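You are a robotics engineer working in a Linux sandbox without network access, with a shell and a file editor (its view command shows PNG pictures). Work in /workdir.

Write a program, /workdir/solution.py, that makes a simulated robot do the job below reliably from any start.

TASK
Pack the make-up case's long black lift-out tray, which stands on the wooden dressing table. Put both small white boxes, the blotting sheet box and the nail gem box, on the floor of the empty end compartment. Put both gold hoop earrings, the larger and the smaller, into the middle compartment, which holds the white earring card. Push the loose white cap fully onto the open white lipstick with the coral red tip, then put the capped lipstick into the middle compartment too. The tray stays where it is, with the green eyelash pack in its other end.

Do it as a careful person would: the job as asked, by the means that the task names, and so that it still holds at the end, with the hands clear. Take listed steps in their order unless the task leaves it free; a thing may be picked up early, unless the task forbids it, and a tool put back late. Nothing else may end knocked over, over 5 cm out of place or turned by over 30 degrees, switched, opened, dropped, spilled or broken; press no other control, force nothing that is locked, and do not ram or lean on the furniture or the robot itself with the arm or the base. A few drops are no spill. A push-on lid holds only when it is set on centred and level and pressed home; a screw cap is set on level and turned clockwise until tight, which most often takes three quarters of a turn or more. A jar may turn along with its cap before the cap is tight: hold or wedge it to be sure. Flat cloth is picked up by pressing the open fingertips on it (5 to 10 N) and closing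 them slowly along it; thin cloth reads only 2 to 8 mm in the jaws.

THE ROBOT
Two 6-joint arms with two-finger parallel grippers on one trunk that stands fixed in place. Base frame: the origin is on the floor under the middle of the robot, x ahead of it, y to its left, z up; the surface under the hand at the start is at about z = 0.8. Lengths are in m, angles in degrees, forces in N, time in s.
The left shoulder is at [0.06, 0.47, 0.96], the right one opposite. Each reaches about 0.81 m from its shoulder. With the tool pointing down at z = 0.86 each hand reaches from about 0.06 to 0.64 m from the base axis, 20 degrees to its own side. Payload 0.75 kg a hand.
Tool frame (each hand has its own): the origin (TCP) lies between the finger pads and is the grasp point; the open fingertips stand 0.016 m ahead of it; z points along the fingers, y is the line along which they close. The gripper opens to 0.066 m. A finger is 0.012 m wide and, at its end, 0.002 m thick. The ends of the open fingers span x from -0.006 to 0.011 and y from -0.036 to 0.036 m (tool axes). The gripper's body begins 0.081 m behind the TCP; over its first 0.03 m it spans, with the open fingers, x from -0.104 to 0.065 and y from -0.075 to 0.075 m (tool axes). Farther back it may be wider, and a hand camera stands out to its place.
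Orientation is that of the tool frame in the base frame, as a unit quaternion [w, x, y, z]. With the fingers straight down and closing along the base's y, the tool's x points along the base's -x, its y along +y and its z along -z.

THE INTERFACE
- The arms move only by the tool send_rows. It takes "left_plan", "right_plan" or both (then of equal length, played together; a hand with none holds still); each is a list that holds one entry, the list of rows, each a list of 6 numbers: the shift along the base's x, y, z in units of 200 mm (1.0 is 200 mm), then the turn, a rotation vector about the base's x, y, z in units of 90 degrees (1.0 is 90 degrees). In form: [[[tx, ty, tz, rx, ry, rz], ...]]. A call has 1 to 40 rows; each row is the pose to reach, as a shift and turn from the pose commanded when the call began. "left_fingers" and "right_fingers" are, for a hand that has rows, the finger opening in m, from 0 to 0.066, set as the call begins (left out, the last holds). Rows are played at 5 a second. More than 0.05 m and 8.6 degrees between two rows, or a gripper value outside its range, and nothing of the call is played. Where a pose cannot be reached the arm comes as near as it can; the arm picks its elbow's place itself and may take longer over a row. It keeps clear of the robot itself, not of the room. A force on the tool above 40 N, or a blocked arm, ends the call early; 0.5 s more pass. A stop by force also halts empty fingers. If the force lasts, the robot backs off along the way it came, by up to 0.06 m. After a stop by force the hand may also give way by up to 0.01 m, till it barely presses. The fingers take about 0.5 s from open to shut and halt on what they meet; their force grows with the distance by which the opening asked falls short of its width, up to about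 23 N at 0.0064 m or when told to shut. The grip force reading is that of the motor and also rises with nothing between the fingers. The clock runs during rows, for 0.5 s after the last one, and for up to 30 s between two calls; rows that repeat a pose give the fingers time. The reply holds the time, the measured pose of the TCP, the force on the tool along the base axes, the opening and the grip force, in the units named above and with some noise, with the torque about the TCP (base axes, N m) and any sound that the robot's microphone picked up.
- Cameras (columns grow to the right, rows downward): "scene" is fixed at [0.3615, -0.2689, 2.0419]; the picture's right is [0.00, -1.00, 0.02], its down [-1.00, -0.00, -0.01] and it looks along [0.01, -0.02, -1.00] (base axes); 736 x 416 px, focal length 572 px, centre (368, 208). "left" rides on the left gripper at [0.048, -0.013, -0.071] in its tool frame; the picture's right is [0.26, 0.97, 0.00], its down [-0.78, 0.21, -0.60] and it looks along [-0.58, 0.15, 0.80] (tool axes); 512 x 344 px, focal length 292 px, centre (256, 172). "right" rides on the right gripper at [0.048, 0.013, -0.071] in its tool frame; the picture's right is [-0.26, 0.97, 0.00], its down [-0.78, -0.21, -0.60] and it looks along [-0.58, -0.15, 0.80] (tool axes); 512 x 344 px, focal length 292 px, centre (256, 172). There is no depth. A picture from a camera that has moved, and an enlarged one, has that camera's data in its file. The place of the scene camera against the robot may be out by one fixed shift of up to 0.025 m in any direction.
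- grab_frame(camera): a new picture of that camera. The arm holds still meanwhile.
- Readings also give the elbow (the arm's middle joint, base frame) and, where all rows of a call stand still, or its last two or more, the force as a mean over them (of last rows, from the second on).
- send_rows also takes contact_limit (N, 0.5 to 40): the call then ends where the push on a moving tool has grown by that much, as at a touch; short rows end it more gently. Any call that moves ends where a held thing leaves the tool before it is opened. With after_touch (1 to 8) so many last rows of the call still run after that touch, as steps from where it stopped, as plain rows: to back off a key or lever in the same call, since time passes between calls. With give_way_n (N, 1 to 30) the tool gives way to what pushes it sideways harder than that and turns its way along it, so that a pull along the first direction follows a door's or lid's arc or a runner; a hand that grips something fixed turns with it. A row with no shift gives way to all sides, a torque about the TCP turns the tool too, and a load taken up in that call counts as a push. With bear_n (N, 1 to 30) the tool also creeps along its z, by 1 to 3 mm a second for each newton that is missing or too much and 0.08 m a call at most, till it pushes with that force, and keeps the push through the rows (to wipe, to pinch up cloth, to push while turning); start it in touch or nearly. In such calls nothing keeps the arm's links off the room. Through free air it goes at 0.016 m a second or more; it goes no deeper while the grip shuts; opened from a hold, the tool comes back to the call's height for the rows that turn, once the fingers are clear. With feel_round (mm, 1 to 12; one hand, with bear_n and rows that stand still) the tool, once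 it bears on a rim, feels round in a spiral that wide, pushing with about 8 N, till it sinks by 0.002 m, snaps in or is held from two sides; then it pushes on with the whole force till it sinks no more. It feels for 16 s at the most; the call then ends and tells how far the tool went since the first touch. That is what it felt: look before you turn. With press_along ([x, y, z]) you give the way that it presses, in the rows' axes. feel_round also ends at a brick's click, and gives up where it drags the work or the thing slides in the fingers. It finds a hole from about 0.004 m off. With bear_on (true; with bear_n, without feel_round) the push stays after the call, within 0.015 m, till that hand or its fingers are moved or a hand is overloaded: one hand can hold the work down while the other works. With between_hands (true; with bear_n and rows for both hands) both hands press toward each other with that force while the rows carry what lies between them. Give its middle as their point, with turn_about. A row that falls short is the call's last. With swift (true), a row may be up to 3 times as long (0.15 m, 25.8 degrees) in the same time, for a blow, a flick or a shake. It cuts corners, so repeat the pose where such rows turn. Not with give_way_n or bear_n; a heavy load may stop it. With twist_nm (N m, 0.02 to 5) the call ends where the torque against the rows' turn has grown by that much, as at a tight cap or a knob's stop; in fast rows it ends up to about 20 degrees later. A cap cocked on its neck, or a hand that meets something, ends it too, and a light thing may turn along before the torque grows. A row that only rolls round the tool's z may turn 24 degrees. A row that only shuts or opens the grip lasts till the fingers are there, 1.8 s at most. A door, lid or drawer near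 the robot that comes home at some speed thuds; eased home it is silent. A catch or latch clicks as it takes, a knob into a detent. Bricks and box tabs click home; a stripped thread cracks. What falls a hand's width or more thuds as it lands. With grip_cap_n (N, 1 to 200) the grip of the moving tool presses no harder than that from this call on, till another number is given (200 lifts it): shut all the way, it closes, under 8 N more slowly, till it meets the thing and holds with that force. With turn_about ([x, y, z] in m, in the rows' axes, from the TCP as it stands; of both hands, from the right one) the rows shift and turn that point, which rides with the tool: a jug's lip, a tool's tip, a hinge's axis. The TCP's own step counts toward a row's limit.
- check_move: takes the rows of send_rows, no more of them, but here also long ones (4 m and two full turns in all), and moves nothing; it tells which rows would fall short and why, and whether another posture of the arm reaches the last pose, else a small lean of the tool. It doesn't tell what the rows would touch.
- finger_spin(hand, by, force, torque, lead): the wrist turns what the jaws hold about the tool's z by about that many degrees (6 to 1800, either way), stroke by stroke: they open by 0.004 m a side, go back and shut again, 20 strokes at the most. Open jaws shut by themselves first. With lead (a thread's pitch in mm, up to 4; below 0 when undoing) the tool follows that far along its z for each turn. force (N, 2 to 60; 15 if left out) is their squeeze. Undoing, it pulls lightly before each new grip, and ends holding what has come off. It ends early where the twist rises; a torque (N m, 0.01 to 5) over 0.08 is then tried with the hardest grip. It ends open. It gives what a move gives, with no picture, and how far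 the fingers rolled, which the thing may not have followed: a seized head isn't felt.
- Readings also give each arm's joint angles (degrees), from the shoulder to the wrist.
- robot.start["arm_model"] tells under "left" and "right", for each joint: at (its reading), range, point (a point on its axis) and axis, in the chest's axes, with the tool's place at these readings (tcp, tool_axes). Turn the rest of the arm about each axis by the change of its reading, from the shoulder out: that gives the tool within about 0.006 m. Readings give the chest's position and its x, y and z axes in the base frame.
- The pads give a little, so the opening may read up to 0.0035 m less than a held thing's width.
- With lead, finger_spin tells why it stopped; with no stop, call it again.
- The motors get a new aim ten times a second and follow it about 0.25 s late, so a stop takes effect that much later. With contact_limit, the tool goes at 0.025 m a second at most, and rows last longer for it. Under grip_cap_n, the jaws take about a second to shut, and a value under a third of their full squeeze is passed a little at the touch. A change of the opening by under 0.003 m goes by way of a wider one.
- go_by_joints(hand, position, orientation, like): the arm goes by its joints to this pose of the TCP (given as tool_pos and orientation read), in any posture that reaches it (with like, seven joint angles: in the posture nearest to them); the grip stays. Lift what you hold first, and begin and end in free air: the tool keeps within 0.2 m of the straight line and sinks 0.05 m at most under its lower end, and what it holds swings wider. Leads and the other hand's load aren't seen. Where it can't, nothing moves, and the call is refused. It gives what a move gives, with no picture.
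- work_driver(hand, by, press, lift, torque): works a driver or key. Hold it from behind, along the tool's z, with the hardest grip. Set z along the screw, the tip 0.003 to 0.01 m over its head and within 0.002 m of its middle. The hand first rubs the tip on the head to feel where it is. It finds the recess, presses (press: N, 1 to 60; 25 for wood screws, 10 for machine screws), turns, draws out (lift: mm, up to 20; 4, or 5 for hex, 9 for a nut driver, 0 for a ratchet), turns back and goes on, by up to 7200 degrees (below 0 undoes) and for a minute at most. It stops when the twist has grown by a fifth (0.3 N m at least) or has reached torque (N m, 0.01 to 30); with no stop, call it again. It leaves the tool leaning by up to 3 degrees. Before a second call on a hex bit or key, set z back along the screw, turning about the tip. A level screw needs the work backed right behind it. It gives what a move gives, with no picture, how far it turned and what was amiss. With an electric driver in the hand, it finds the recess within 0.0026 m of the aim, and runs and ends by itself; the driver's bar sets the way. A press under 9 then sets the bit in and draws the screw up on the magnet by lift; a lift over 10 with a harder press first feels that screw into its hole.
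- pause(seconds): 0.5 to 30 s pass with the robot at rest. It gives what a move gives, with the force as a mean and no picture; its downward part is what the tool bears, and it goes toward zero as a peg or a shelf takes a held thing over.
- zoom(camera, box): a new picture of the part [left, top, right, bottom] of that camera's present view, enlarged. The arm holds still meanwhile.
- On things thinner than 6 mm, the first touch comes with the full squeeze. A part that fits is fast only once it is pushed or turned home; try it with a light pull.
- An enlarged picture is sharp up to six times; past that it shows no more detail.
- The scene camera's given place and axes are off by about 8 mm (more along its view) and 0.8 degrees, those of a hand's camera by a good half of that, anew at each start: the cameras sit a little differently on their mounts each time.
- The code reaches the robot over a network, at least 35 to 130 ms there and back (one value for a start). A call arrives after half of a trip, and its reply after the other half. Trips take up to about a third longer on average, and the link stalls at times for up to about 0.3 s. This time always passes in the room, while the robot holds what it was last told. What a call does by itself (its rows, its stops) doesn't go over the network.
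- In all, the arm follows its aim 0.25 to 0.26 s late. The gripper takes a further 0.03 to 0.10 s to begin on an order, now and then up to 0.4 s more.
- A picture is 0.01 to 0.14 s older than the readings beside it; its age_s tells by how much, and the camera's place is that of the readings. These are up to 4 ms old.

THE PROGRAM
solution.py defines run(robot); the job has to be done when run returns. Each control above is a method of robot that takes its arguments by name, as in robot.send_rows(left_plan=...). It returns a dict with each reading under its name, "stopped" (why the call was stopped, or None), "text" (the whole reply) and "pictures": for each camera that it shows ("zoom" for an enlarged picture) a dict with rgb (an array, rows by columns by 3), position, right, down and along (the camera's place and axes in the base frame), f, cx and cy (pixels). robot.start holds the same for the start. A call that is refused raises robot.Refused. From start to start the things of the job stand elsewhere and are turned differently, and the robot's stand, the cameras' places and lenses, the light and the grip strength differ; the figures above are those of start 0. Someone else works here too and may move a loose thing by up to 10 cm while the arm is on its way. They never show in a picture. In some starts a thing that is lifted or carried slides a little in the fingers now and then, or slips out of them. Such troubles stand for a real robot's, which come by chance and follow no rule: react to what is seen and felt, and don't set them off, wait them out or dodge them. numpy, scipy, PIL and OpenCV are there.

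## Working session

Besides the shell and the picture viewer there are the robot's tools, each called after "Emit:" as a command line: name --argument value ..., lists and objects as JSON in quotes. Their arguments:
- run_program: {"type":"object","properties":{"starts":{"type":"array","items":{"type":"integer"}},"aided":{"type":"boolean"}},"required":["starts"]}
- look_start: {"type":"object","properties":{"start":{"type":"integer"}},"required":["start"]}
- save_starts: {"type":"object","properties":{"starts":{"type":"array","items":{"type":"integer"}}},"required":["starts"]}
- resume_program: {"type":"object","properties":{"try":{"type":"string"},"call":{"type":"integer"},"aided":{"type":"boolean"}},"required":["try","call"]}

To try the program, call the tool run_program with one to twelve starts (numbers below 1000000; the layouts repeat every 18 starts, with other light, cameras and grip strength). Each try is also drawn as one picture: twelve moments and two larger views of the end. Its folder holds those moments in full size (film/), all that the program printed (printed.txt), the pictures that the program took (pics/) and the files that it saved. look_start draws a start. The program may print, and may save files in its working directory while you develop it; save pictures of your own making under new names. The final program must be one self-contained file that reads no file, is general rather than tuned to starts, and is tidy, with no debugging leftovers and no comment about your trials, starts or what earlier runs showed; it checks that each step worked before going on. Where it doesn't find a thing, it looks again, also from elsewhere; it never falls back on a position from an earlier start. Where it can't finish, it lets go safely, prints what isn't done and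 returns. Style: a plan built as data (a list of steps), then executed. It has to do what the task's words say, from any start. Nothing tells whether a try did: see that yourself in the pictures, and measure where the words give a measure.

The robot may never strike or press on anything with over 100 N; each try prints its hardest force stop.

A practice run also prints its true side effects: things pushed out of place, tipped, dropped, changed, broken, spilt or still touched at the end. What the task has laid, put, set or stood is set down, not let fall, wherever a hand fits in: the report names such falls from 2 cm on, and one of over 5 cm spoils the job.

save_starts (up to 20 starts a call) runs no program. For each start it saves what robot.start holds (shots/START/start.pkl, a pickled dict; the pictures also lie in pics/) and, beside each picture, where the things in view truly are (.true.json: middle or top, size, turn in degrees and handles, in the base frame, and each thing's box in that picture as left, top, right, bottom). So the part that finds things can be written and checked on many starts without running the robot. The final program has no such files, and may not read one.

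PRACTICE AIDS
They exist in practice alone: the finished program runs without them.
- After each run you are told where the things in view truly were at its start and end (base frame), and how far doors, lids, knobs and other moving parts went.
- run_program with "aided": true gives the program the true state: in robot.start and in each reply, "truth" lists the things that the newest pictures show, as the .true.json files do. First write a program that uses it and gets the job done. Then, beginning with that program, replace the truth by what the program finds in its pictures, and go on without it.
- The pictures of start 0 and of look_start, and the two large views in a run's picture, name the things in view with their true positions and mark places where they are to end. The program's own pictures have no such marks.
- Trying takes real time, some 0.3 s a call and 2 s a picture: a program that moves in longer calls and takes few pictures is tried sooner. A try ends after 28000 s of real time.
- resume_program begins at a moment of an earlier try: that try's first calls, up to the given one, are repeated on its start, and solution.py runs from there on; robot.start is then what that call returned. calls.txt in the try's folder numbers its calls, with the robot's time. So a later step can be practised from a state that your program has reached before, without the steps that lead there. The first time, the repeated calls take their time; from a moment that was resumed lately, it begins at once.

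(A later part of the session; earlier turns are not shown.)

```bash
cd /workdir; ls; ls runs | tail -30; wc -l dev/p*.py solution.py
```

```text
__pycache__
clean_031.py
clean_038.py
clean_042.py
dev
dev_bak1
dev_bak2
dev_bak3
dev_bak4
dev_bak5
dev_bak6
dev_bak7
dev_bak8
dev_bak9
pics
runs
shots
solution.py
start0
tools_truth.py
041_start23
041_start25
041_start35
041_start46
042_start140
042_start141
042_start142
042_start143
042_start144
042_start145
042_start146
042_start147
042_start148
042_start149
043_start13
043_start16
043_start2
043_start3
043_start5
043_start9
044_start13
044_start16
044_start2
044_start9
045_start1
045_start11
045_start14
045_start4
045_start5
045_start6
   290 dev/p1_kin.py
   288 dev/p2_arm.py
   400 dev/p3_see.py
   456 dev/p4_world.py
   573 dev/p5_job.py
  1926 solution.py
  3933 total
```

```bash
cd /workdir; ls runs/045_start1; tail -80 runs/045_start1/debug.txt | cut -c1-220
```

```text
calls.txt
debug.txt
film
film.png
log.pkl
ov_0009_tray.jpg
ov_0017_earring_card.jpg
ov_0028_tray.jpg
ov_0047_tray.jpg
ov_0050_first_box.jpg
ov_0052_second_box.jpg
ov_0055_first_hoop.jpg
ov_0060_second_hoop.jpg
ov_0063_cap.jpg
ov_0065_lipstick.jpg
ov_0068_first_box.jpg
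ov_0070_tray.jpg
ov_0072_first_box.jpg
ov_0075_first_box.jpg
ov_0080_first_box.jpg
ov_0082_tray.jpg
ov_0084_first_box.jpg
ov_0087_first_box.jpg
ov_0106_first_box.jpg
ov_0108_first_box.jpg
ov_0110_tray.jpg
ov_0114_first_box.jpg
ov_0125_first_box.jpg
ov_0127_second_box.jpg
ov_0129_second_box.jpg
ov_0132_second_box.jpg
ov_0151_second_box.jpg
ov_0154_first_hoop.jpg
ov_0156_first_hoop.jpg
ov_0159_first_hoop.jpg
ov_0172_first_box.jpg
ov_0174_first_box.jpg
ov_0177_second_box.jpg
ov_0211_tray.jpg
ov_0219_first_hoop.jpg
ov_0232_tray.jpg
ov_0240_first_hoop.jpg
ov_0243_first_hoop.jpg
ov_0246_first_hoop.jpg
ov_0256_first_box.jpg
ov_0258_first_box.jpg
ov_0261_second_box.jpg
ov_0270_first_hoop.jpg
ov_0272_first_hoop.jpg
ov_0275_first_hoop.jpg
ov_0286_first_box.jpg
ov_0288_first_box.jpg
ov_0290_second_box.jpg
ov_0300_first_hoop.jpg
ov_0302_first_hoop.jpg
ov_0305_first_hoop.jpg
ov_0319_first_hoop.jpg
ov_0321_first_hoop.jpg
ov_0324_first_hoop.jpg
pics
printed.txt
solution.py
[290 518] search_tumbled first hoop
[300 538]   obs right first hoop OK 1.05/0.85 moved [ 0.3 -0.   0.7] at [ 410.8 -130.1  800.6] err [-3.2  1.  -0.8] tyaw 139 yaw -59 ttilt 180 lean 2
[300 538]   obs left first hoop OK 1.00/0.81 moved [-0.2 -0.6  0.3] at [ 410.3 -130.3  800.9] err [-3.7  0.8 -0.4] tyaw 139 yaw -59 ttilt 180 lean 2
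[300 538]   obs right first hoop OK 0.90/1.00 moved [-0.2  0.4 -0.5] at [ 410.5 -130.   800.5] err [-3.5  1.  -0.9] tyaw 139 yaw -59 ttilt 180 lean 3
[300 538] LANDED hoop62 search_tumbled True [141.3 101.5   0.5] 3 true [144.4 102.5   2. ] tilt 180 tray [0.334, 0.027] -99.0
[300 538]   in first hoop False [141.3 101.5   0.5] 39.5
[300 538]   in first hoop False [141.3 101.5   0.5] 39.5
[300 538]   in second hoop False [-205.5  161.5    0. ] 98.5
[300 538]   choose first hoop ('right', 'lean -0', array([ 46.28,  46.38,  74.47,   1.02,  61.56, -45.17]))
[300 538] pick_up first hoop 
[302 550]   obs right first hoop OK 1.14/1.00 moved [-0.   0.1  0.2] at [ 410.5 -130.   800.6] err [-3.5  1.1 -0.7] tyaw 139 yaw -59 ttilt 180 lean 2
[303 552]     fingers 0.022 -> 0.0221 0.0 z 897.0
[305 554]   obs right first hoop OK 1.22/0.80 moved [-0.  -0.1 -0. ] at [ 410.3 -130.   800.6] err [-3.6  1.  -0.7] tyaw 139 yaw -59 ttilt 180 lean 2
[309 558]     lower [ 1.1 -1.2  4.1] [ 0.   0.1 -0.3] z 801.4 F [-8.9, -10.3, 8.8]
[310 564]     fingers 0 -> 0.0034 32.6 z 802.0
[311 566]   hold first hoop 0.0024 err [-7.8  5.1 87.5] tyaw 124 yaw 91 ttilt 180 tilt 180 vs 2
[311 566]   way [array([141.3,  58. ,  95. ]), array([59.5, 58. , 95. ]), array([59.5, 58. , 51. ])]
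[314 571]     settle [-0.4  0.1  0.1] [-0.   0.1  0.1] z 859.7 F [0.5, 1.8, 3.3]
[315 572]     lower [ 0.4 -1.1 -1.4] [-0.4  0.1  0. ] z 850.3 F [1.5, 3.7, 2.8]
[315 572]   hold first hoop 0.0024 err [-39.1  93.1  48.1] tyaw 124 yaw 126 ttilt 180 tilt 180 vs 0
[315 572] let_go right 
[315 572]    RING before in tray [126.  225.2   2. ] tilt 180 tips [79.8 38.  50.3] open 0.0024 inhand [164.2 -71.8  48.1]
[316 573]     fingers 0.014 -> 0.0144 0.1 z 848.2
[316 573]    RING fingers (0.014,) in tray [125.6 221.1   2. ] tilt 180 tips [79.7 37.8 48.2] open 0.0144 inhand [161.1 -69.8  45.3]
[318 576]     fingers 0.066 -> 0.0658 0.1 z 908.2
[319 576]   obs right first hoop NO 0.01/0.93 moved [-0.  0.  0.] at [379.8 -43.8 851. ] err [-39.2  93.2  49.7] tyaw 124 yaw 126 ttilt 180 lean 0
[319 576]   choose first hoop ('right', 'lean -0', array([ 53.5 ,  47.58,  64.04,   0.  ,  68.38, -87.73]))
[319 576] pick_up first hoop 
[321 578]   obs right first hoop NO 0.06/0.95 moved [ 0. -0.  0.] at [379.8 -43.8 851. ] err [-39.2  93.2  49.7] tyaw 124 yaw 126 ttilt 180 lean 0
[322 580]     fingers 0.014 -> 0.0144 0.2 z 896.9
[324 581]   obs right first hoop NO 0.02/0.77 moved [0. 0. 0.] at [379.8 -43.8 851. ] err [-39.2  93.2  49.7] tyaw 124 yaw 126 ttilt 180 lean 0
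[324 581] TROUBLE in pick_up the first hoop isn't seen where it was
[324 581] PRINT While trying to put the first hoop into the middle compartment: the first hoop isn't seen where it was.
[324 581] recover
[326 583]     fingers 0.066 -> 0.066 0.1 z 897.0
[326 583] === STEP put the first box into the end compartment
[326 583] search first box
[328 585]   sightings first box right [('0.25/0.68', 251.0, 240.0, 802.0), ('0.20/0.63', 518.0, 198.0, 804.0), ('0.19/0.89', 497.0, 196.0, 806.0)]
[332 595]   sightings first box left [('0.48/0.39', 252.0, 141.0, 803.0), ('0.29/0.69', 253.0, 251.0, 804.0), ('0.24/0.88', 470.0, 218.0, 802.0)]
[332 595] search_tumbled first box
[349 635] survey
[355 645]   sightings first box scene [('0.51/0.97', 198.0, 154.0, 772.0), ('0.46/1.00', 662.0, 586.0, 786.0), ('0.45/1.00', 714.0, 366.0, 782.0)]
[355 645]   sightings first box scene [('0.59/1.00', 198.0, 155.0, 771.0), ('0.53/1.00', 233.0, 42.0, 791.0), ('0.37/1.00', 269.0, -77.0, 778.0)]
[355 645]   sightings first box scene [('0.46/1.00', 714.0, 366.0, 781.0), ('0.41/0.65', 713.0, 337.0, 784.0), ('0.26/1.00', 517.0, 295.0, 819.0)]
[355 645]   sightings first box scene [('0.57/1.00', 235.0, 45.0, 778.0), ('0.52/1.00', 348.0, -63.0, 783.0), ('0.34/1.00', 268.0, -77.0, 782.0)]
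[357 650]   sightings first box left [('0.53/1.00', 185.0, 120.0, 802.0), ('0.41/0.62', 237.0, 32.0, 797.0), ('0.41/0.87', 131.0, 99.0, 800.0)]
[360 656]   sightings first box right [('0.50/0.91', 226.0, 42.0, 786.0), ('0.28/0.99', 193.0, 41.0, 800.0), ('0.21/0.90', 221.0, 8.0, 805.0)]
[363 662]   sightings first box left [('0.32/0.48', 285.0, -75.0, 803.0)]
[366 670]   sightings first box left [('0.47/0.98', 704.0, 329.0, 803.0), ('0.31/1.00', 713.0, 357.0, 800.0), ('0.19/0.99', 728.0, 464.0, 800.0)]
[369 678]   sightings first box left [('0.17/0.80', 531.0, 201.0, 800.0), ('0.20/0.39', 434.0, 38.0, 800.0), ('0.14/0.92', 486.0, 179.0, 800.0)]
[371 680]   sightings first box left [('0.30/1.00', 771.0, 186.0, 800.0), ('0.20/1.00', 705.0, 168.0, 798.0), ('0.19/1.00', 781.0, 218.0, 800.0)]
[373 682]   sightings first box left [('0.50/1.00', 704.0, 322.0, 798.0), ('0.38/1.00', 816.0, 194.0, 800.0), ('0.32/1.00', 800.0, 218.0, 799.0)]
[375 686]   sightings first box left [('0.46/0.58', 252.0, 137.0, 803.0), ('0.36/0.75', 253.0, 107.0, 805.0), ('0.23/0.67', 242.0, 62.0, 803.0)]
[377 691]   sightings first box left [('0.30/0.58', 507.0, 110.0, 800.0), ('0.26/0.97', 452.0, 198.0, 799.0), ('0.25/1.00', 483.0, 214.0, 799.0)]
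[381 700]   sightings first box right [('0.42/0.98', 311.0, -87.0, 804.0), ('0.27/1.00', 283.0, -90.0, 802.0), ('0.24/0.85', 294.0, -66.0, 806.0)]
[385 710]   sightings first box left [('0.48/0.71', 187.0, 134.0, 799.0), ('0.39/0.66', 245.0, 55.0, 800.0), ('0.36/0.67', 162.0, 168.0, 799.0)]
[387 714]   sightings first box left [('0.40/0.90', 228.0, 319.0, 801.0), ('0.32/0.65', 162.0, 225.0, 799.0), ('0.30/1.00', 230.0, 288.0, 798.0)]
[389 716]   sightings first box left [('0.31/1.00', 558.0, 312.0, 796.0), ('0.26/1.00', 638.0, 316.0, 799.0), ('0.13/0.97', 462.0, 343.0, 800.0)]
[392 723]   sightings first box right [('0.37/1.00', 203.0, 62.0, 805.0), ('0.33/1.00', 158.0, 35.0, 802.0), ('0.16/1.00', 227.0, 39.0, 799.0)]
[395 729]   sightings first box left [('0.23/1.00', 511.0, 327.0, 799.0), ('0.17/1.00', 511.0, 444.0, 800.0), ('0.16/1.00', 449.0, 346.0, 799.0)]
[398 735]   sightings first box right [('0.45/1.00', 175.0, -650.0, 792.0), ('0.31/0.79', 232.0, -605.0, 798.0), ('0.22/0.88', 244.0, -568.0, 800.0)]
[400 740]   sightings first box right [('0.25/0.82', 291.0, -91.0, 799.0), ('0.25/0.98', 238.0, -203.0, 796.0), ('0.23/0.74', 251.0, -181.0, 801.0)]
[404 751]   sightings first box left [('0.30/1.00', 518.0, 897.0, 803.0), ('0.25/1.00', 557.0, 981.0, 800.0), ('0.22/1.00', 556.0, 940.0, 802.0)]
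[406 754]   sightings first box left [('0.40/0.93', 224.0, 341.0, 802.0), ('0.37/0.87', 224.0, 317.0, 801.0), ('0.34/1.00', 223.0, 369.0, 802.0)]
[409 759]   sightings first box right [('0.33/0.89', 266.0, -86.0, 801.0), ('0.32/1.00', 304.0, -93.0, 801.0), ('0.22/0.91', 293.0, -70.0, 803.0)]
[409 759] TROUBLE in search the first box can't be found
[409 759] PRINT While trying to put the first box into the end compartment: the first box can't be found.
[409 759] recover
[409 759] === STEP put the first box into the end compartment
[409 759] PRINT While trying to put the first box into the end compartment: lost before.
[409 759] recover
[409 759] === STEP put the first box into the end compartment
[409 759] PRINT While trying to put the first box into the end compartment: lost before.
[409 759] recover
[409 759] === STEP put the first box into the end compartment
[409 759] PRINT While trying to put the first box into the end compartment: lost before.
[409 759] recover
[410 762] CLEARANCE {('left', False): (45, 0), ('right', False): (40, 2), ('left', np.True_): (24, 124), ('right', np.True_): (11, 300)}
[410 762] PRINT Not done: put the first box into the end compartment; push the first box aside; put the second box into the end compartment; put the first hoop into the middle compartment; put the second hoop into the mi
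[410 762] cpu 156.635088927
```

View /workdir/runs/045_start1/film.png

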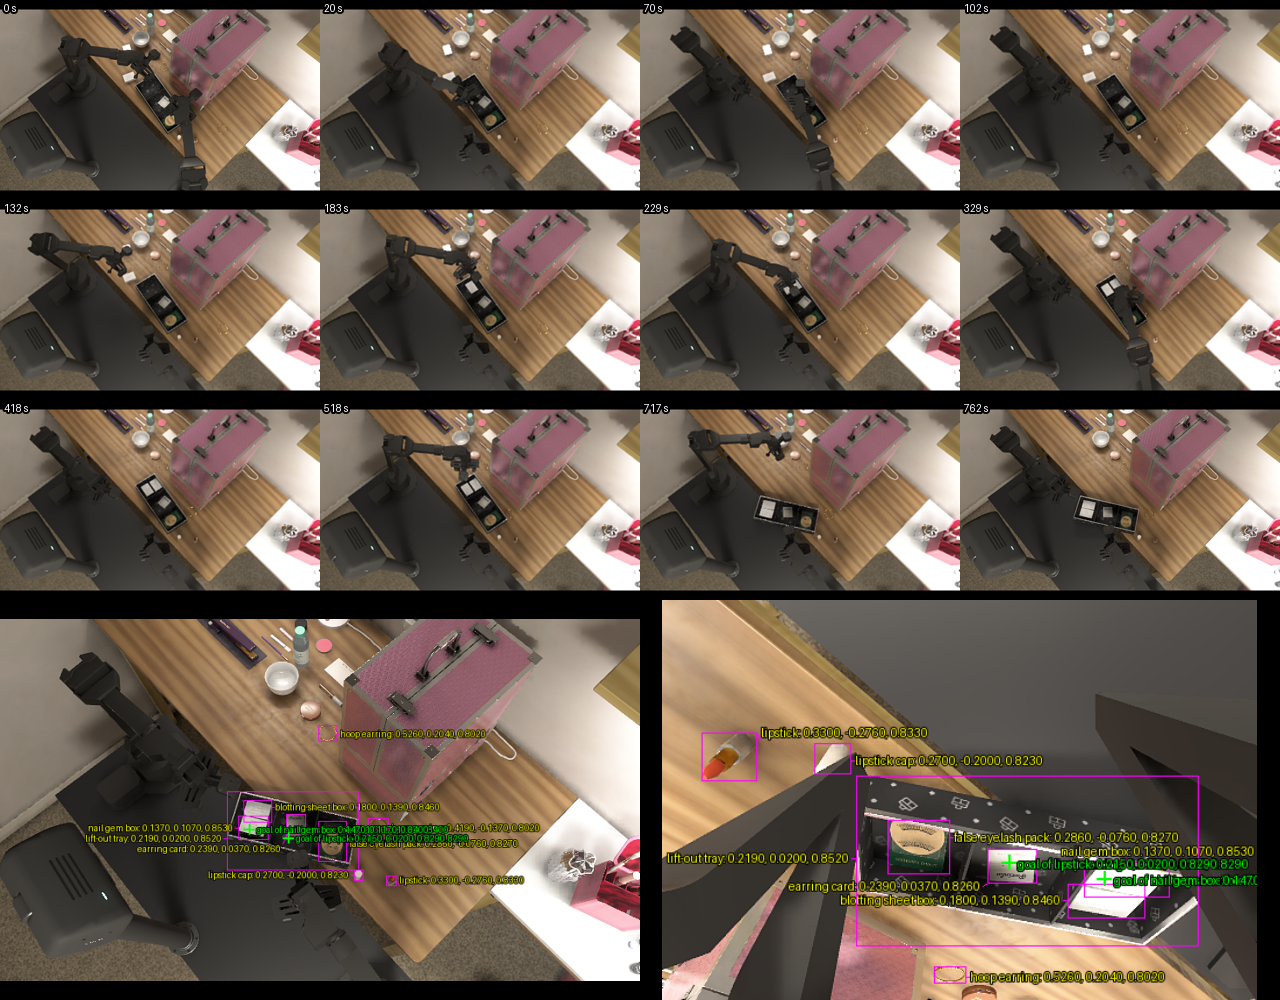

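```bash
cd /workdir; cat dev/p5_job.py
```

```text
# ----------------------------------------------------------------------------- handling

LIFT = 0.095
RIM = TRAY_HEIGHT - 0.001
RIM_LIFT = 0.056


@dataclass
class Grasp:
    """How a thing is taken: the hand's poses on it, and the turns that leave it the same.

    The openings are those to come down over it, to hold it and to let it go. The hand comes
    from its lift above the grip, looks a last time from its hover, and may aim deeper than the
    grip to touch the table.
    """
    grips: np.ndarray
    spins: np.ndarray
    opening: float
    width: float
    release: float
    hover: float
    deeper: float = 0.0
    lift: float = LIFT
    squeeze: float = FULL_SQUEEZE

    @property
    def ajar(self):
        return (self.width + self.release) / 2


TILTS = np.arange(-50, 51, 5) * DEG
FROM_ABOVE = DOWN @ turn(1, TILTS[np.abs(TILTS) < 36 * DEG])
ON_THE_TIPS = DOWN @ turn(1, TILTS) @ shift(0.005 * np.clip(TILTS / (20 * DEG), -1, 1))
AT_THE_WIRE = shift(y=[HOOP_RADIUS, -HOOP_RADIUS])
HOOP_DEPTH = 0.011
GRASPS = {
    BOX_SHAPE: Grasp(shift(z=0.009) @ FROM_ABOVE, BOTH_WAYS, OPEN, BOX[1], 0.054, 0.04,
                     squeeze=CARTON_SQUEEZE),
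    HOOP_SHAPE: Grasp(products(AT_THE_WIRE, ON_THE_TIPS), YAWS, 0.022, 0.0, 0.014, 0.03,
                      deeper=0.004),
    CAP_SHAPE: Grasp(shift(z=0.024) @ FROM_ABOVE, YAWS, 0.045, 2 * CAP_RADIUS, 0.045, 0.04),
    CAPPED_SHAPE: Grasp(shift(z=0.036) @ FROM_ABOVE, YAWS, 0.045, 2 * CAP_RADIUS, 0.04, 0.055),
}
DEEP_HOOP_GRASP = replace(GRASPS[HOOP_SHAPE], opening=0.014, hover=0.04, deeper=0.0, lift=RIM_LIFT,
                          grips=products(AT_THE_WIRE, FROM_ABOVE @ shift(z=HOOP_DEPTH)))
SLIDES = np.diag([0.003, 0.0004, 0.003, 1 * DEG, 5 * DEG, 1 * DEG])


class Hands(Workplace):
    """Picking things up and setting them down. Goals are poses relative to a thing, their site."""

    def __init__(self, robot):
        super().__init__(robot)
        self.origin, self.tried = None, []

    def holder(self, thing):
        return next((arm for arm in self.arms if arm.held is thing), None)

    def expect(self, thing, arm, least=0.5):
        """Make sure that a thing is where it was, and learn its place better."""
        middle = thing.place() + [0, 0, thing.shape.size[2] / 2]
        if not thing.observe(self.look(arm, middle if thing.shape.size[0] < 0.03 else None), least):
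            raise Trouble(f"the {thing.name} isn't seen where it was")

    def twin_gaps(self, thing, hands):
        return nearest(place_of(hands), [transform(twin.pose(), twin.shape.vertices)
                                         for twin in self.twins(thing)])

    def qualms(self, thing, hands):
        """What speaks against each grip: it lies low, was tried before or may catch more."""
        places = place_of(hands)
        qualms = (places[:, 2].max() - places[:, 2]) / 0.02
        for hand in self.tried:
            qualms += 2 * (norm(difference(hand, hands) / np.repeat([0.015, 25 * DEG], 3)) < 1)
        card_edge = transform(self.card.pose(), rectangle(CARD, 0, 12))
        for gaps in (self.twin_gaps(thing, hands), nearest(places, [card_edge])):
            qualms += (np.maximum(0.017 - gaps, 0) / 0.005) ** 2
        return qualms

    def choose(self, thing, site, goals, penalties=0.0, grasp=None):
        """The best arm, grasp, spin and grip for bringing a thing to one of the goals, or None."""
        grasp, blocks = grasp or GRASPS[thing.shape], self.obstacles(thing, site)
        takes = products(shift(z=grasp.deeper) @ thing.pose(), grasp.spins, grasp.grips)
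        leaves = products(site.pose(), goals, grasp.grips)
        qualms, costs = self.qualms(thing, takes), []

        def paired(of_takes, of_leaves):
            """The sums of two values for each spin, grip and goal."""
            return of_takes.reshape(len(grasp.spins), -1, 1) + of_leaves.reshape(len(goals), -1).T

        for arm in self.ready_arms:
            strains = paired(strain(arm.chain, takes, grasp.opening, blocks, grasp.lift) + qualms,
                             strain(arm.chain, leaves, grasp.ajar, blocks, LIFT))
            rolls = paired(-arm.chain.joints(takes)[:, 5], arm.chain.joints(leaves)[:, 5])
            costs.append((strains + penalties + 0.12 * rolls**2).min(-1))
        if np.isinf(np.min(costs)):
            return None
        which, spin, grip = np.unravel_index(np.argmin(costs), np.shape(costs))
        return self.ready_arms[which], grasp, grasp.spins[spin], grasp.grips[grip]

    def choose_pusher(self, thing, frames, lift):
        """The best arm for pushing a thing, and the slant of its shut fingers in the frames."""
        slants, blocks = products(BOTH_WAYS, FROM_ABOVE), self.obstacles(thing)
        costs = np.array([sum(strain(arm.chain, frame @ slants, 0.0, blocks, lift)
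                              for frame in frames) for arm in self.ready_arms])
        if np.isinf(costs.min()):
            raise Trouble(f"the fingers don't fit behind the {thing.name}")
        which, best = np.unravel_index(costs.argmin(), costs.shape)
        return self.ready_arms[which], slants[best]

    def pick_up(self, thing, choice):
        """Take a thing as chosen and lift it above the others. Gives the arm."""
        if choice is None:
            raise Trouble(f"no hand can take the {thing.name} to its place")
        arm, grasp, spin, grip = choice

        def at(height):
            return shift(z=height) @ thing.pose() @ spin @ grip

        self.travel(arm, at(grasp.lift))
        thing.observe(self.look(arm))
        self.tried.append(at(0))
        leeway = 2 * self.twin_gaps(thing, at(0)[None])[0] - 0.008
        arm.set_fingers(min(grasp.opening, max(grasp.width + 0.011, leeway)))
        arm.slide(at(grasp.hover))
        self.expect(thing, arm)
        if arm.lower(at(-grasp.deeper)) > 0.005 + grasp.deeper:
            raise Trouble(f"the fingers met something on the way down to the {thing.name}")
        arm.set_fingers(0, grasp.squeeze)
        self.origin = arm.pose()
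        miss = untwist(inverse(arm.pose()) @ at(0)) * [1, 0, 1, 0, 1, 0]
        arm.held, arm.hold = thing, twist(miss) @ inverse(grip)
        if abs(arm.opening - grasp.width) > 0.005:
            self.let_go(arm)
            raise Trouble(f"the fingers missed the {thing.name}")
        arm.rise(grasp.lift)
        self.check_hold(arm)
        return arm

    def holds(self, arm):
        return arm.opening > max(GRASPS[arm.held.shape].width - 0.007, 0.0003)

    def check_hold(self, arm):
        """Make sure that the hand still has its thing."""
        if not self.holds(arm):
            raise Trouble(f"the {arm.held.name} isn't in the hand")

    def see_held(self, arm):
        """The likeliest pose of the hand, were its thing still where it was in the fingers."""
        picture = self.hand_picture(arm, shot(self.robot, arm.side), past_load=False)
        shape = arm.held.shape.held_at(arm.hold)
        guesses = np.r_[np.zeros((1, 6)), 1.5 * picture.random.standard_normal((40, 6))]
        fits = [picture.fit(shape, arm.pose(), SLIDES, guess) for guess in guesses]
        return max(fits, key=lambda fit: fit.quality - 0.01 * fit.surprise**2)

    def note_slide(self, arm):
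        """Learn how a thing has slid in the fingers."""
        self.check_hold(arm)
        sighting = self.see_held(arm)
        if sighting.quality < 0.45:
            raise Trouble(f"the {arm.held.name} isn't in the hand as it was")
        arm.hold = inverse(arm.pose()) @ sighting.pose @ arm.hold

    def best_goal(self, arm, site, goals, penalties=0.0):
        """The goal that suits the hand best, as it holds its thing now: a little off the plan."""
        hands = site.pose() @ goals @ inverse(arm.hold)
        blocks = [replace(block, size=block.size - 0.004)
                  for block in self.obstacles(arm.held, site)]
        costs = penalties + strain(arm.chain, hands, GRASPS[arm.held.shape].ajar, blocks, LIFT)
        if np.isinf(costs.min()):
            raise Trouble(f"the hand can't bring the {arm.held.name} to its place")
        return goals[np.argmin(costs + 0.15 * np.abs(arm.chain.joints(hands) - arm.q).max(1))]

    def put_in_tray(self, thing, goals, penalties=0.0):
        """Bring a thing to the best of these goals in the tray."""
        if not (arm := self.holder(thing)):
            arm = self.pick_up(thing, self.choose(thing, self.tray, goals, penalties))
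        goal = self.best_goal(arm, self.tray, goals, penalties)

        def at(height):
            return shift(z=height) @ self.tray.pose() @ goal @ inverse(arm.hold)

        self.travel(arm, at(LIFT))
        self.check_hold(arm)
        arm.slide(at(TRAY_HEIGHT + 0.008))
        arm.settle(at(TRAY_HEIGHT + 0.008), 0.0015)
        height_left = arm.lower(at(-0.001))
        self.check_hold(arm)
        if height_left > 0.016:
            raise Trouble(f"the {thing.name} met something on the way into the tray")
        thing.fallen = False
        self.let_go(arm)
        self.tray.loosen(0.0005)

    def release(self, arm):
        """Open the fingers a little, and note where their thing was left."""
        arm.set_fingers(GRASPS[arm.held.shape].release)
        pose = arm.pose() @ arm.hold
        arm.held.assume(upright(pose, self.ground(place_of(pose))), 0.004)
        arm.held = None

    def let_go(self, arm, lift=LIFT):
        self.release(arm)
        arm.rise(lift)
        arm.set_fingers(OPEN)

    def recover(self):
        """Put back what a hand holds, and bring both hands up and open."""
        for arm in self.arms:
            if arm.held and not self.holds(arm):
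                arm.held.fallen = True
                self.release(arm)
            height = TABLE + LIFT - (arm.pose() @ arm.hold if arm.held else arm.pose())[2, 3]
            if height > 0.01:
                arm.rise(height)
            if arm.held:
                self.travel(arm, shift(z=LIFT) @ self.origin)
                arm.slide(shift(z=0.07) @ self.origin)
                arm.lower(self.origin)
                self.let_go(arm)
            elif arm.opening < OPEN - 0.004:
                arm.set_fingers(OPEN)

    def withdraw(self):
        """Set down what is still held, wherever that is, and take the arms away."""
        for arm in self.arms:
            with suppress(Trouble):
                if arm.held:
                    arm.lower(shift(z=TABLE - (arm.pose() @ arm.hold)[2, 3]) @ arm.pose())
            with suppress(Trouble):
                if arm.held:
                    self.let_go(arm)
                self.park(arm)


# ----------------------------------------------------------------------------- the job

PRESSES = (12, 20, 28)    # N
REST = 0.058              # from the tray's long axis to the middle of a hoop that rests on the rim
CLEAR = 0.049             # and from there on to that of a hoop which is clear of the back wall
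STEEP = 58 * DEG          # a hoop that leans more than this can't be gripped


class Job(Hands):
    """The steps of the job, and what has to be seen after each."""

    def get_ready(self):
        """Find the tray, calibrate the arms that reach into it, and note where the things stand."""
        self.find_tray()
        hands = products(self.tray.pose() @ shift([END, MIDDLE], 0, 0.02), YAWS, FROM_ABOVE)
        costs = {arm: strain(arm.chain, hands, 0.0, self.furniture(), LIFT).min()
                 for arm in self.arms}
        for arm in 2 * sorted(self.arms, key=costs.get):
            if costs[arm] < 4 and not arm.calibrated:
                with suppress(Trouble):
                    self.calibrate(arm)
        if not self.ready_arms:
            raise Trouble("no arm could be calibrated")
        for thing in self.things.values():
            with suppress(Trouble):
                self.search(thing)

    def in_tray(self, thing):
        """A thing's pose relative to the tray."""
        return inverse(self.tray.pose()) @ thing.pose()

    def back_side(self):
        return np.sign(self.tray.pose()[0, 1])

    def lies_in(self, thing, compartment):
        if not thing.known or thing.fallen or self.holder(thing):
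            return False
        corners = transform(self.in_tray(thing), thing.shape.vertices)[:, :2] - [compartment, 0]
        return bool(np.all(np.abs(corners) < COMPARTMENT / 2 + 0.006))

    def askew(self, box):
        """The angle between a box's long side and the tray's."""
        return np.arcsin(abs(self.in_tray(box)[1, 0]))

    def measure(self, compartment):
        """Learn the tray's place afresh from straight above a compartment."""
        self.tray.loosen(0.004)
        shun = []
        for _ in range(4):
            arm = self.go_and_see(self.ready_arms, *self.top_views(compartment, [0.17]), shun)
            shun.append(arm.q)
            if self.tray.observe(self.look(arm), 0.45):
                return
        raise Trouble("the tray isn't seen where it was")

    def put_box(self, box, across):
        """Put a box lengthwise into the end compartment, by way of the middle one if need be."""
        goals = shift(END, across, FLOOR_LEVEL) @ BOTH_WAYS
        if self.choose(box, self.tray, goals) is None and not self.lies_in(box, MIDDLE):
            goals = products(shift(*grid([-0.006, 0.006], [-0.01, 0.01], [FLOOR_LEVEL])), BOTH_WAYS)
        self.put_in_tray(box, goals)

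    def put_first_box(self, box):
        self.measure(END)
        self.put_box(box, self.back_side() * 0.012)

    def first_box_is_in(self, box):
        return self.both_boxes_are_in() or self.lies_in(box, END) and self.askew(box) < 25 * DEG

    def push_box_aside(self, box):
        """Push a box against the nearer side of the tray with the shut fingers."""
        if not self.first_box_is_in(box):
            raise Trouble(f"the {box.name} no longer lies in the end compartment")
        self.measure(END)
        along, across = place_of(self.in_tray(box))[:2]
        side, height = np.sign(across), 0.008
        reach = BOX[1] / 2 + FINGER_END + FINGER_TAPER * (BOX[2] - height)
        start = across - side * (reach + 0.007 + 0.02 * self.askew(box))
        end = side * (COMPARTMENT[1] / 2 - BOX[1] / 2 - reach)
        behind = shift(along, start, FLOOR_LEVEL + height)
        arm, slant = self.choose_pusher(box, [self.tray.pose() @ behind], LIFT)

        def at(way, height=0.0):
            return self.tray.pose() @ shift(0, way, height) @ behind @ slant

        self.travel(arm, at(0, LIFT))
        arm.set_fingers(0)
        arm.slide(at(0, TRAY_HEIGHT))
        self.expect(box, arm, 0.4)
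        if arm.lower(at(0)) > 0.006:
            raise Trouble(f"the fingers met something behind the {box.name}")
        arm.slide(at(end - start), 0.1)
        arm.slide(at(end - start - side * 0.006), 0.3)
        box.assume(self.tray.pose() @ shift(along, end + side * reach, FLOOR_LEVEL), 0.004)
        self.tray.loosen(0.001)
        arm.rise(LIFT)
        arm.set_fingers(OPEN)

    def box_is_aside(self, box):
        gap = (COMPARTMENT[1] - BOX[1]) / 2 - abs(self.in_tray(box)[1, 3])
        aside = self.lies_in(box, END) and gap < 0.003 and self.askew(box) < 6 * DEG
        return aside or self.both_boxes_are_in()

    def put_second_box(self, box):
        """Put it where one finger is as far from the first box as the other is from the rim."""
        across = self.in_tray(self.things["first box"])[1, 3]
        inner = abs(across) - BOX[1] / 2 - FINGER_TAPER * BOX[2]
        outer = -COMPARTMENT[1] / 2 + FINGER_TAPER * (TRAY_HEIGHT - FLOOR_LEVEL)
        self.put_box(box, np.sign(across) * (inner + outer) / 2)

    def both_boxes_are_in(self, _=None):
        return all(self.lies_in(self.things[name], END) for name in ("first box", "second box"))

    def card_side(self):
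        return np.sign(self.in_tray(self.card)[1, 3])

    def hoops_in_tray(self):
        return [place_of(self.in_tray(thing))[:2] for thing in self.things.values()
                if thing.shape is HOOP_SHAPE and self.lies_in(thing, MIDDLE)]

    def way_to_rest(self, arm, start, rests, penalties):
        """Three poses of a hand that bring its hoop from a start along the tray to a rest.

        Where the case leaves room, the way leads behind the tray and not over it.
        """
        tray, blocks = self.tray.pose(), self.obstacles(arm.held)
        wire = transform(arm.hold, HOOP_SHAPE.vertices)
        alongs, each = rests[:, 0, 3], np.arange(len(rests))
        costs, ways = penalties.copy(), []
        for along, outs, height, cargo in [
                (start, np.r_[np.linspace(-REST, 0, 5), CLEAR], LIFT, wire),
                (alongs, np.r_[0, CLEAR], LIFT, wire), (alongs, np.zeros(1), RIM, None)]:
            detours = shift(along - alongs, self.back_side() * outs[:, None], height - RIM)
            hands = tray @ detours @ rests @ inverse(arm.hold)
            strains = [strain(arm.chain, row, GRASPS[HOOP_SHAPE].ajar, blocks, 0, cargo) - 45 * out
                       for row, out in zip(hands, outs)]
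            ways.append(hands[np.argmin(strains, 0), each])
            costs += np.min(strains, 0)
        if np.isinf(costs.min()):
            raise Trouble(f"the hand can't bring the {arm.held.name} to the tray")
        best = np.argmin(costs + 0.3 * np.abs(arm.chain.joints(ways[-1]) - arm.q).max(1) ** 2)
        return [hands[best] for hands in ways]

    def rest_on_rim(self, hoop):
        """Lay a hoop where a divider meets the tray's back wall, so that it can be taken deeply.

        On the table only the fingers' very ends get at its wire, and lose it at the least slide.
        """
        dividers = np.array([-1, 1]) * COMPARTMENT_PITCH / 2
        rests = products(shift(dividers, self.back_side() * REST, RIM), YAWS)
        start = np.clip(self.in_tray(hoop)[0, 3], -0.21, 0.21)
        penalties = 50 * np.abs(rests[:, 0, 3] - start)
        arm = self.pick_up(hoop, self.choose(hoop, self.tray, rests, penalties))
        *above, rest = self.way_to_rest(arm, start, rests, penalties)
        for pose in above:
            self.travel(arm, pose)
        arm.slide(shift(z=0.008) @ rest)
        arm.settle(shift(z=0.008) @ rest, 0.002)
        arm.lower(rest)
        self.check_hold(arm)
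        self.let_go(arm, RIM_LIFT)
        hoop.assume(upright(hoop.pose(), TABLE + RIM), 0.005)
        hoop.observe(self.look(arm))

    def lay_down(self, hoop):
        """Tip a hoop that stands against a wall away from it, by the top that shows above it."""
        wire = transform(hoop.pose(), circle(HOOP_RADIUS, HOOP_WIRE / 2, 180))
        top, foot = wire[wire[:, 2].argmax()], wire[wire[:, 2].argmin()]
        height = max(top[2] - 0.005, TABLE + TRAY_HEIGHT + 0.0015)
        away = turn(2, np.arctan2(foot[1] - top[1], foot[0] - top[0]))
        start = shift(*top[:2], height) @ away @ shift(-0.012)
        end = shift(*foot[:2], height + 0.001) @ away @ shift(0.006)
        arm, slant = self.choose_pusher(hoop, [start, end], RIM_LIFT)
        hand = shift(z=FINGER_WIDTH / 2 * np.sin(lean_of(slant))) @ slant
        self.travel(arm, shift(z=RIM_LIFT) @ start @ hand)
        arm.set_fingers(0)
        for spare in (0, 0.001, 0.002):
            if arm.lower(shift(z=spare) @ start @ hand) + spare > -0.001:
                break
            arm.rise(0.015)
        else:
            raise Trouble("the fingers come too low to pass over the rim")
        arm.slide(end @ hand, 0.1)
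        hoop.assume(upright(end @ shift(HOOP_RADIUS), self.ground(foot)), 0.01)
        arm.rise(RIM_LIFT)
        arm.set_fingers(OPEN)
        self.tray.loosen(0.005)
        self.measure(np.copysign(COMPARTMENT_PITCH, self.in_tray(hoop)[0, 3]))

    def put_hoop(self, hoop):
        """Lay it on the card's side of the middle compartment, not quite on the other hoop."""
        if lean_of(hoop.pose()) > STEEP:
            self.lay_down(hoop)
            return
        places = shift(*grid([-0.012, 0.012], [-0.024, 0, 0.024], [FLOOR_LEVEL + 0.004]))
        goals = products(shift(z=HOOP_DEPTH), places, YAWS)
        penalties = 1 - self.card_side() * goals[:, 1, 3] / 0.024
        for other in self.hoops_in_tray():
            penalties += 5 * (norm(goals[:, :2, 3] - other) < 0.018)
        self.rest_on_rim(hoop)
        self.pick_up(hoop, self.choose(hoop, self.tray, goals, penalties, DEEP_HOOP_GRASP))
        self.put_in_tray(hoop, goals, penalties)

    def is_in_the_middle(self, thing):
        return self.lies_in(thing, MIDDLE)

    def put_cap_on(self, lipstick):
        """Lower the cap over the lipstick, press it home and see that both come up as one."""
        cap, seats = self.things["cap"], shift(z=BASE_HEIGHT) @ YAWS
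        self.search(cap)
        arm = self.pick_up(cap, self.choose(cap, lipstick, seats))
        seat = self.best_goal(arm, lipstick, seats)

        def at(height):
            return shift(z=height - BASE_HEIGHT) @ lipstick.pose() @ seat @ inverse(arm.hold)

        def lipstick_stands_there():
            poses = products(shift(*circle(0.034, 0, 16).T), at(LIFT + np.array([0.002, 0.015])))
            points, shun = transform(lipstick.pose(), lipstick.shape.vertices[len(BASE):]), []
            for _ in range(2):
                shun.append(self.go_and_see([arm], poses, points, shun).q)
                if lipstick.observe(self.look(arm, lipstick.place() + [0, 0, 0.04]), 0.5):
                    return True
            return False

        def cap_goes_down():
            if not lipstick_stands_there():
                raise Trouble("the lipstick isn't seen where it was")
            self.note_slide(arm)
            arm.slide(at(LIFT), 0.3)
            arm.lower(at(BULLET_TOP + 0.008))
            self.note_slide(arm)
            arm.settle(at(BULLET_TOP + 0.008), 0.0007)
            arm.sounds = ""
            if (height_left := arm.lower(at(BASE_HEIGHT - 0.001))) > 0.008:
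                arm.rise(LIFT - BASE_HEIGHT - height_left)
                lipstick.loosen(0.003)
            return height_left <= 0.008

        if not any(cap_goes_down() for _ in range(3)):
            raise Trouble("the cap doesn't go down over the lipstick")
        for force in PRESSES:
            arm.press(force)
            if "snap" in arm.sounds:
                break
        else:
            raise Trouble("the cap doesn't snap on")
        arm.rise(LIFT - BASE_HEIGHT)
        if lipstick_stands_there():
            raise Trouble("the cap doesn't hold on the lipstick")
        self.origin = at(BASE_HEIGHT)
        cap.anchor, lipstick.shape = None, CAPPED_SHAPE
        arm.held, arm.hold = lipstick, arm.hold @ shift(z=-BASE_HEIGHT)

    def is_capped(self, lipstick):
        return lipstick.shape is CAPPED_SHAPE

    def put_lipstick(self, lipstick):
        """Stand it on the bare floor of the middle compartment, clear of the card and the hoops."""
        places = shift(*grid([-0.024, 0, 0.024], [-0.038, -0.028, 0.028, 0.038], [FLOOR_LEVEL]))
        goals = products(places, YAWS)
        gaps = [self.card.block().distance(place_of(self.tray.pose() @ goals))]
        for hoop in self.hoops_in_tray():
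            gaps.append(np.abs(norm(goals[:, :2, 3] - hoop) - HOOP_RADIUS))
        self.put_in_tray(lipstick, goals, (np.maximum(0.026 - np.min(gaps, 0), 0) / 0.005) ** 2)


@dataclass(eq=False)
class Step:
    """A step is done when its thing is found by eye and passes the check."""
    text: str
    thing: str
    action: callable
    check: callable


PLAN = [
    Step("put the first box into the end compartment", "first box",
         Job.put_first_box, Job.first_box_is_in),
    Step("push the first box aside", "first box", Job.push_box_aside, Job.box_is_aside),
    Step("put the second box into the end compartment", "second box",
         Job.put_second_box, Job.both_boxes_are_in),
    Step("put the first hoop into the middle compartment", "first hoop",
         Job.put_hoop, Job.is_in_the_middle),
    Step("put the second hoop into the middle compartment", "second hoop",
         Job.put_hoop, Job.is_in_the_middle),
    Step("push the cap onto the lipstick", "lipstick", Job.put_cap_on, Job.is_capped),
    Step("put the capped lipstick into the middle compartment", "lipstick",
         Job.put_lipstick, Job.is_in_the_middle),
]
TRIES = 4
ROUNDS = 14
SETBACKS = (Trouble, cv2.error, np.linalg.LinAlgError)


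def carry_out(job, step):
    """Look and act in turn till a step is seen to be done. Tells whether it had to act."""
    thing = job.things[step.thing]
    for tries in range(TRIES + 1):
        if not job.holder(thing):
            job.search(thing)
        if step.check(job, thing):
            return tries > 0
        if tries < TRIES:
            step.action(job, thing)
    raise Trouble("it isn't seen to be done")


def execute(job, plan):
    """Go through the plan till a whole round finds nothing to do. Gives the steps that are left."""
    troubles = Counter()
    for _ in range(ROUNDS):
        left, acted = list(plan), False
        try:
            job.recover()
            while left:
                acted |= carry_out(job, left[0])
                left.pop(0)
        except SETBACKS as trouble:
            print(f"While trying to {left[0].text}: {trouble}.")
            troubles[left[0]] += 1
        if not (left or acted) or left and troubles[left[0]] > TRIES:
            break
    return left


def run(robot):
    job, left = Job(robot), PLAN
    try:
        job.get_ready()
        left = execute(job, PLAN)
        job.recover()
    except SETBACKS as trouble:
        print(f"Stopped: {trouble}.")
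    job.withdraw()
    print("Not done: " + "; ".join(step.text for step in left) if left else "The tray is packed.")
```

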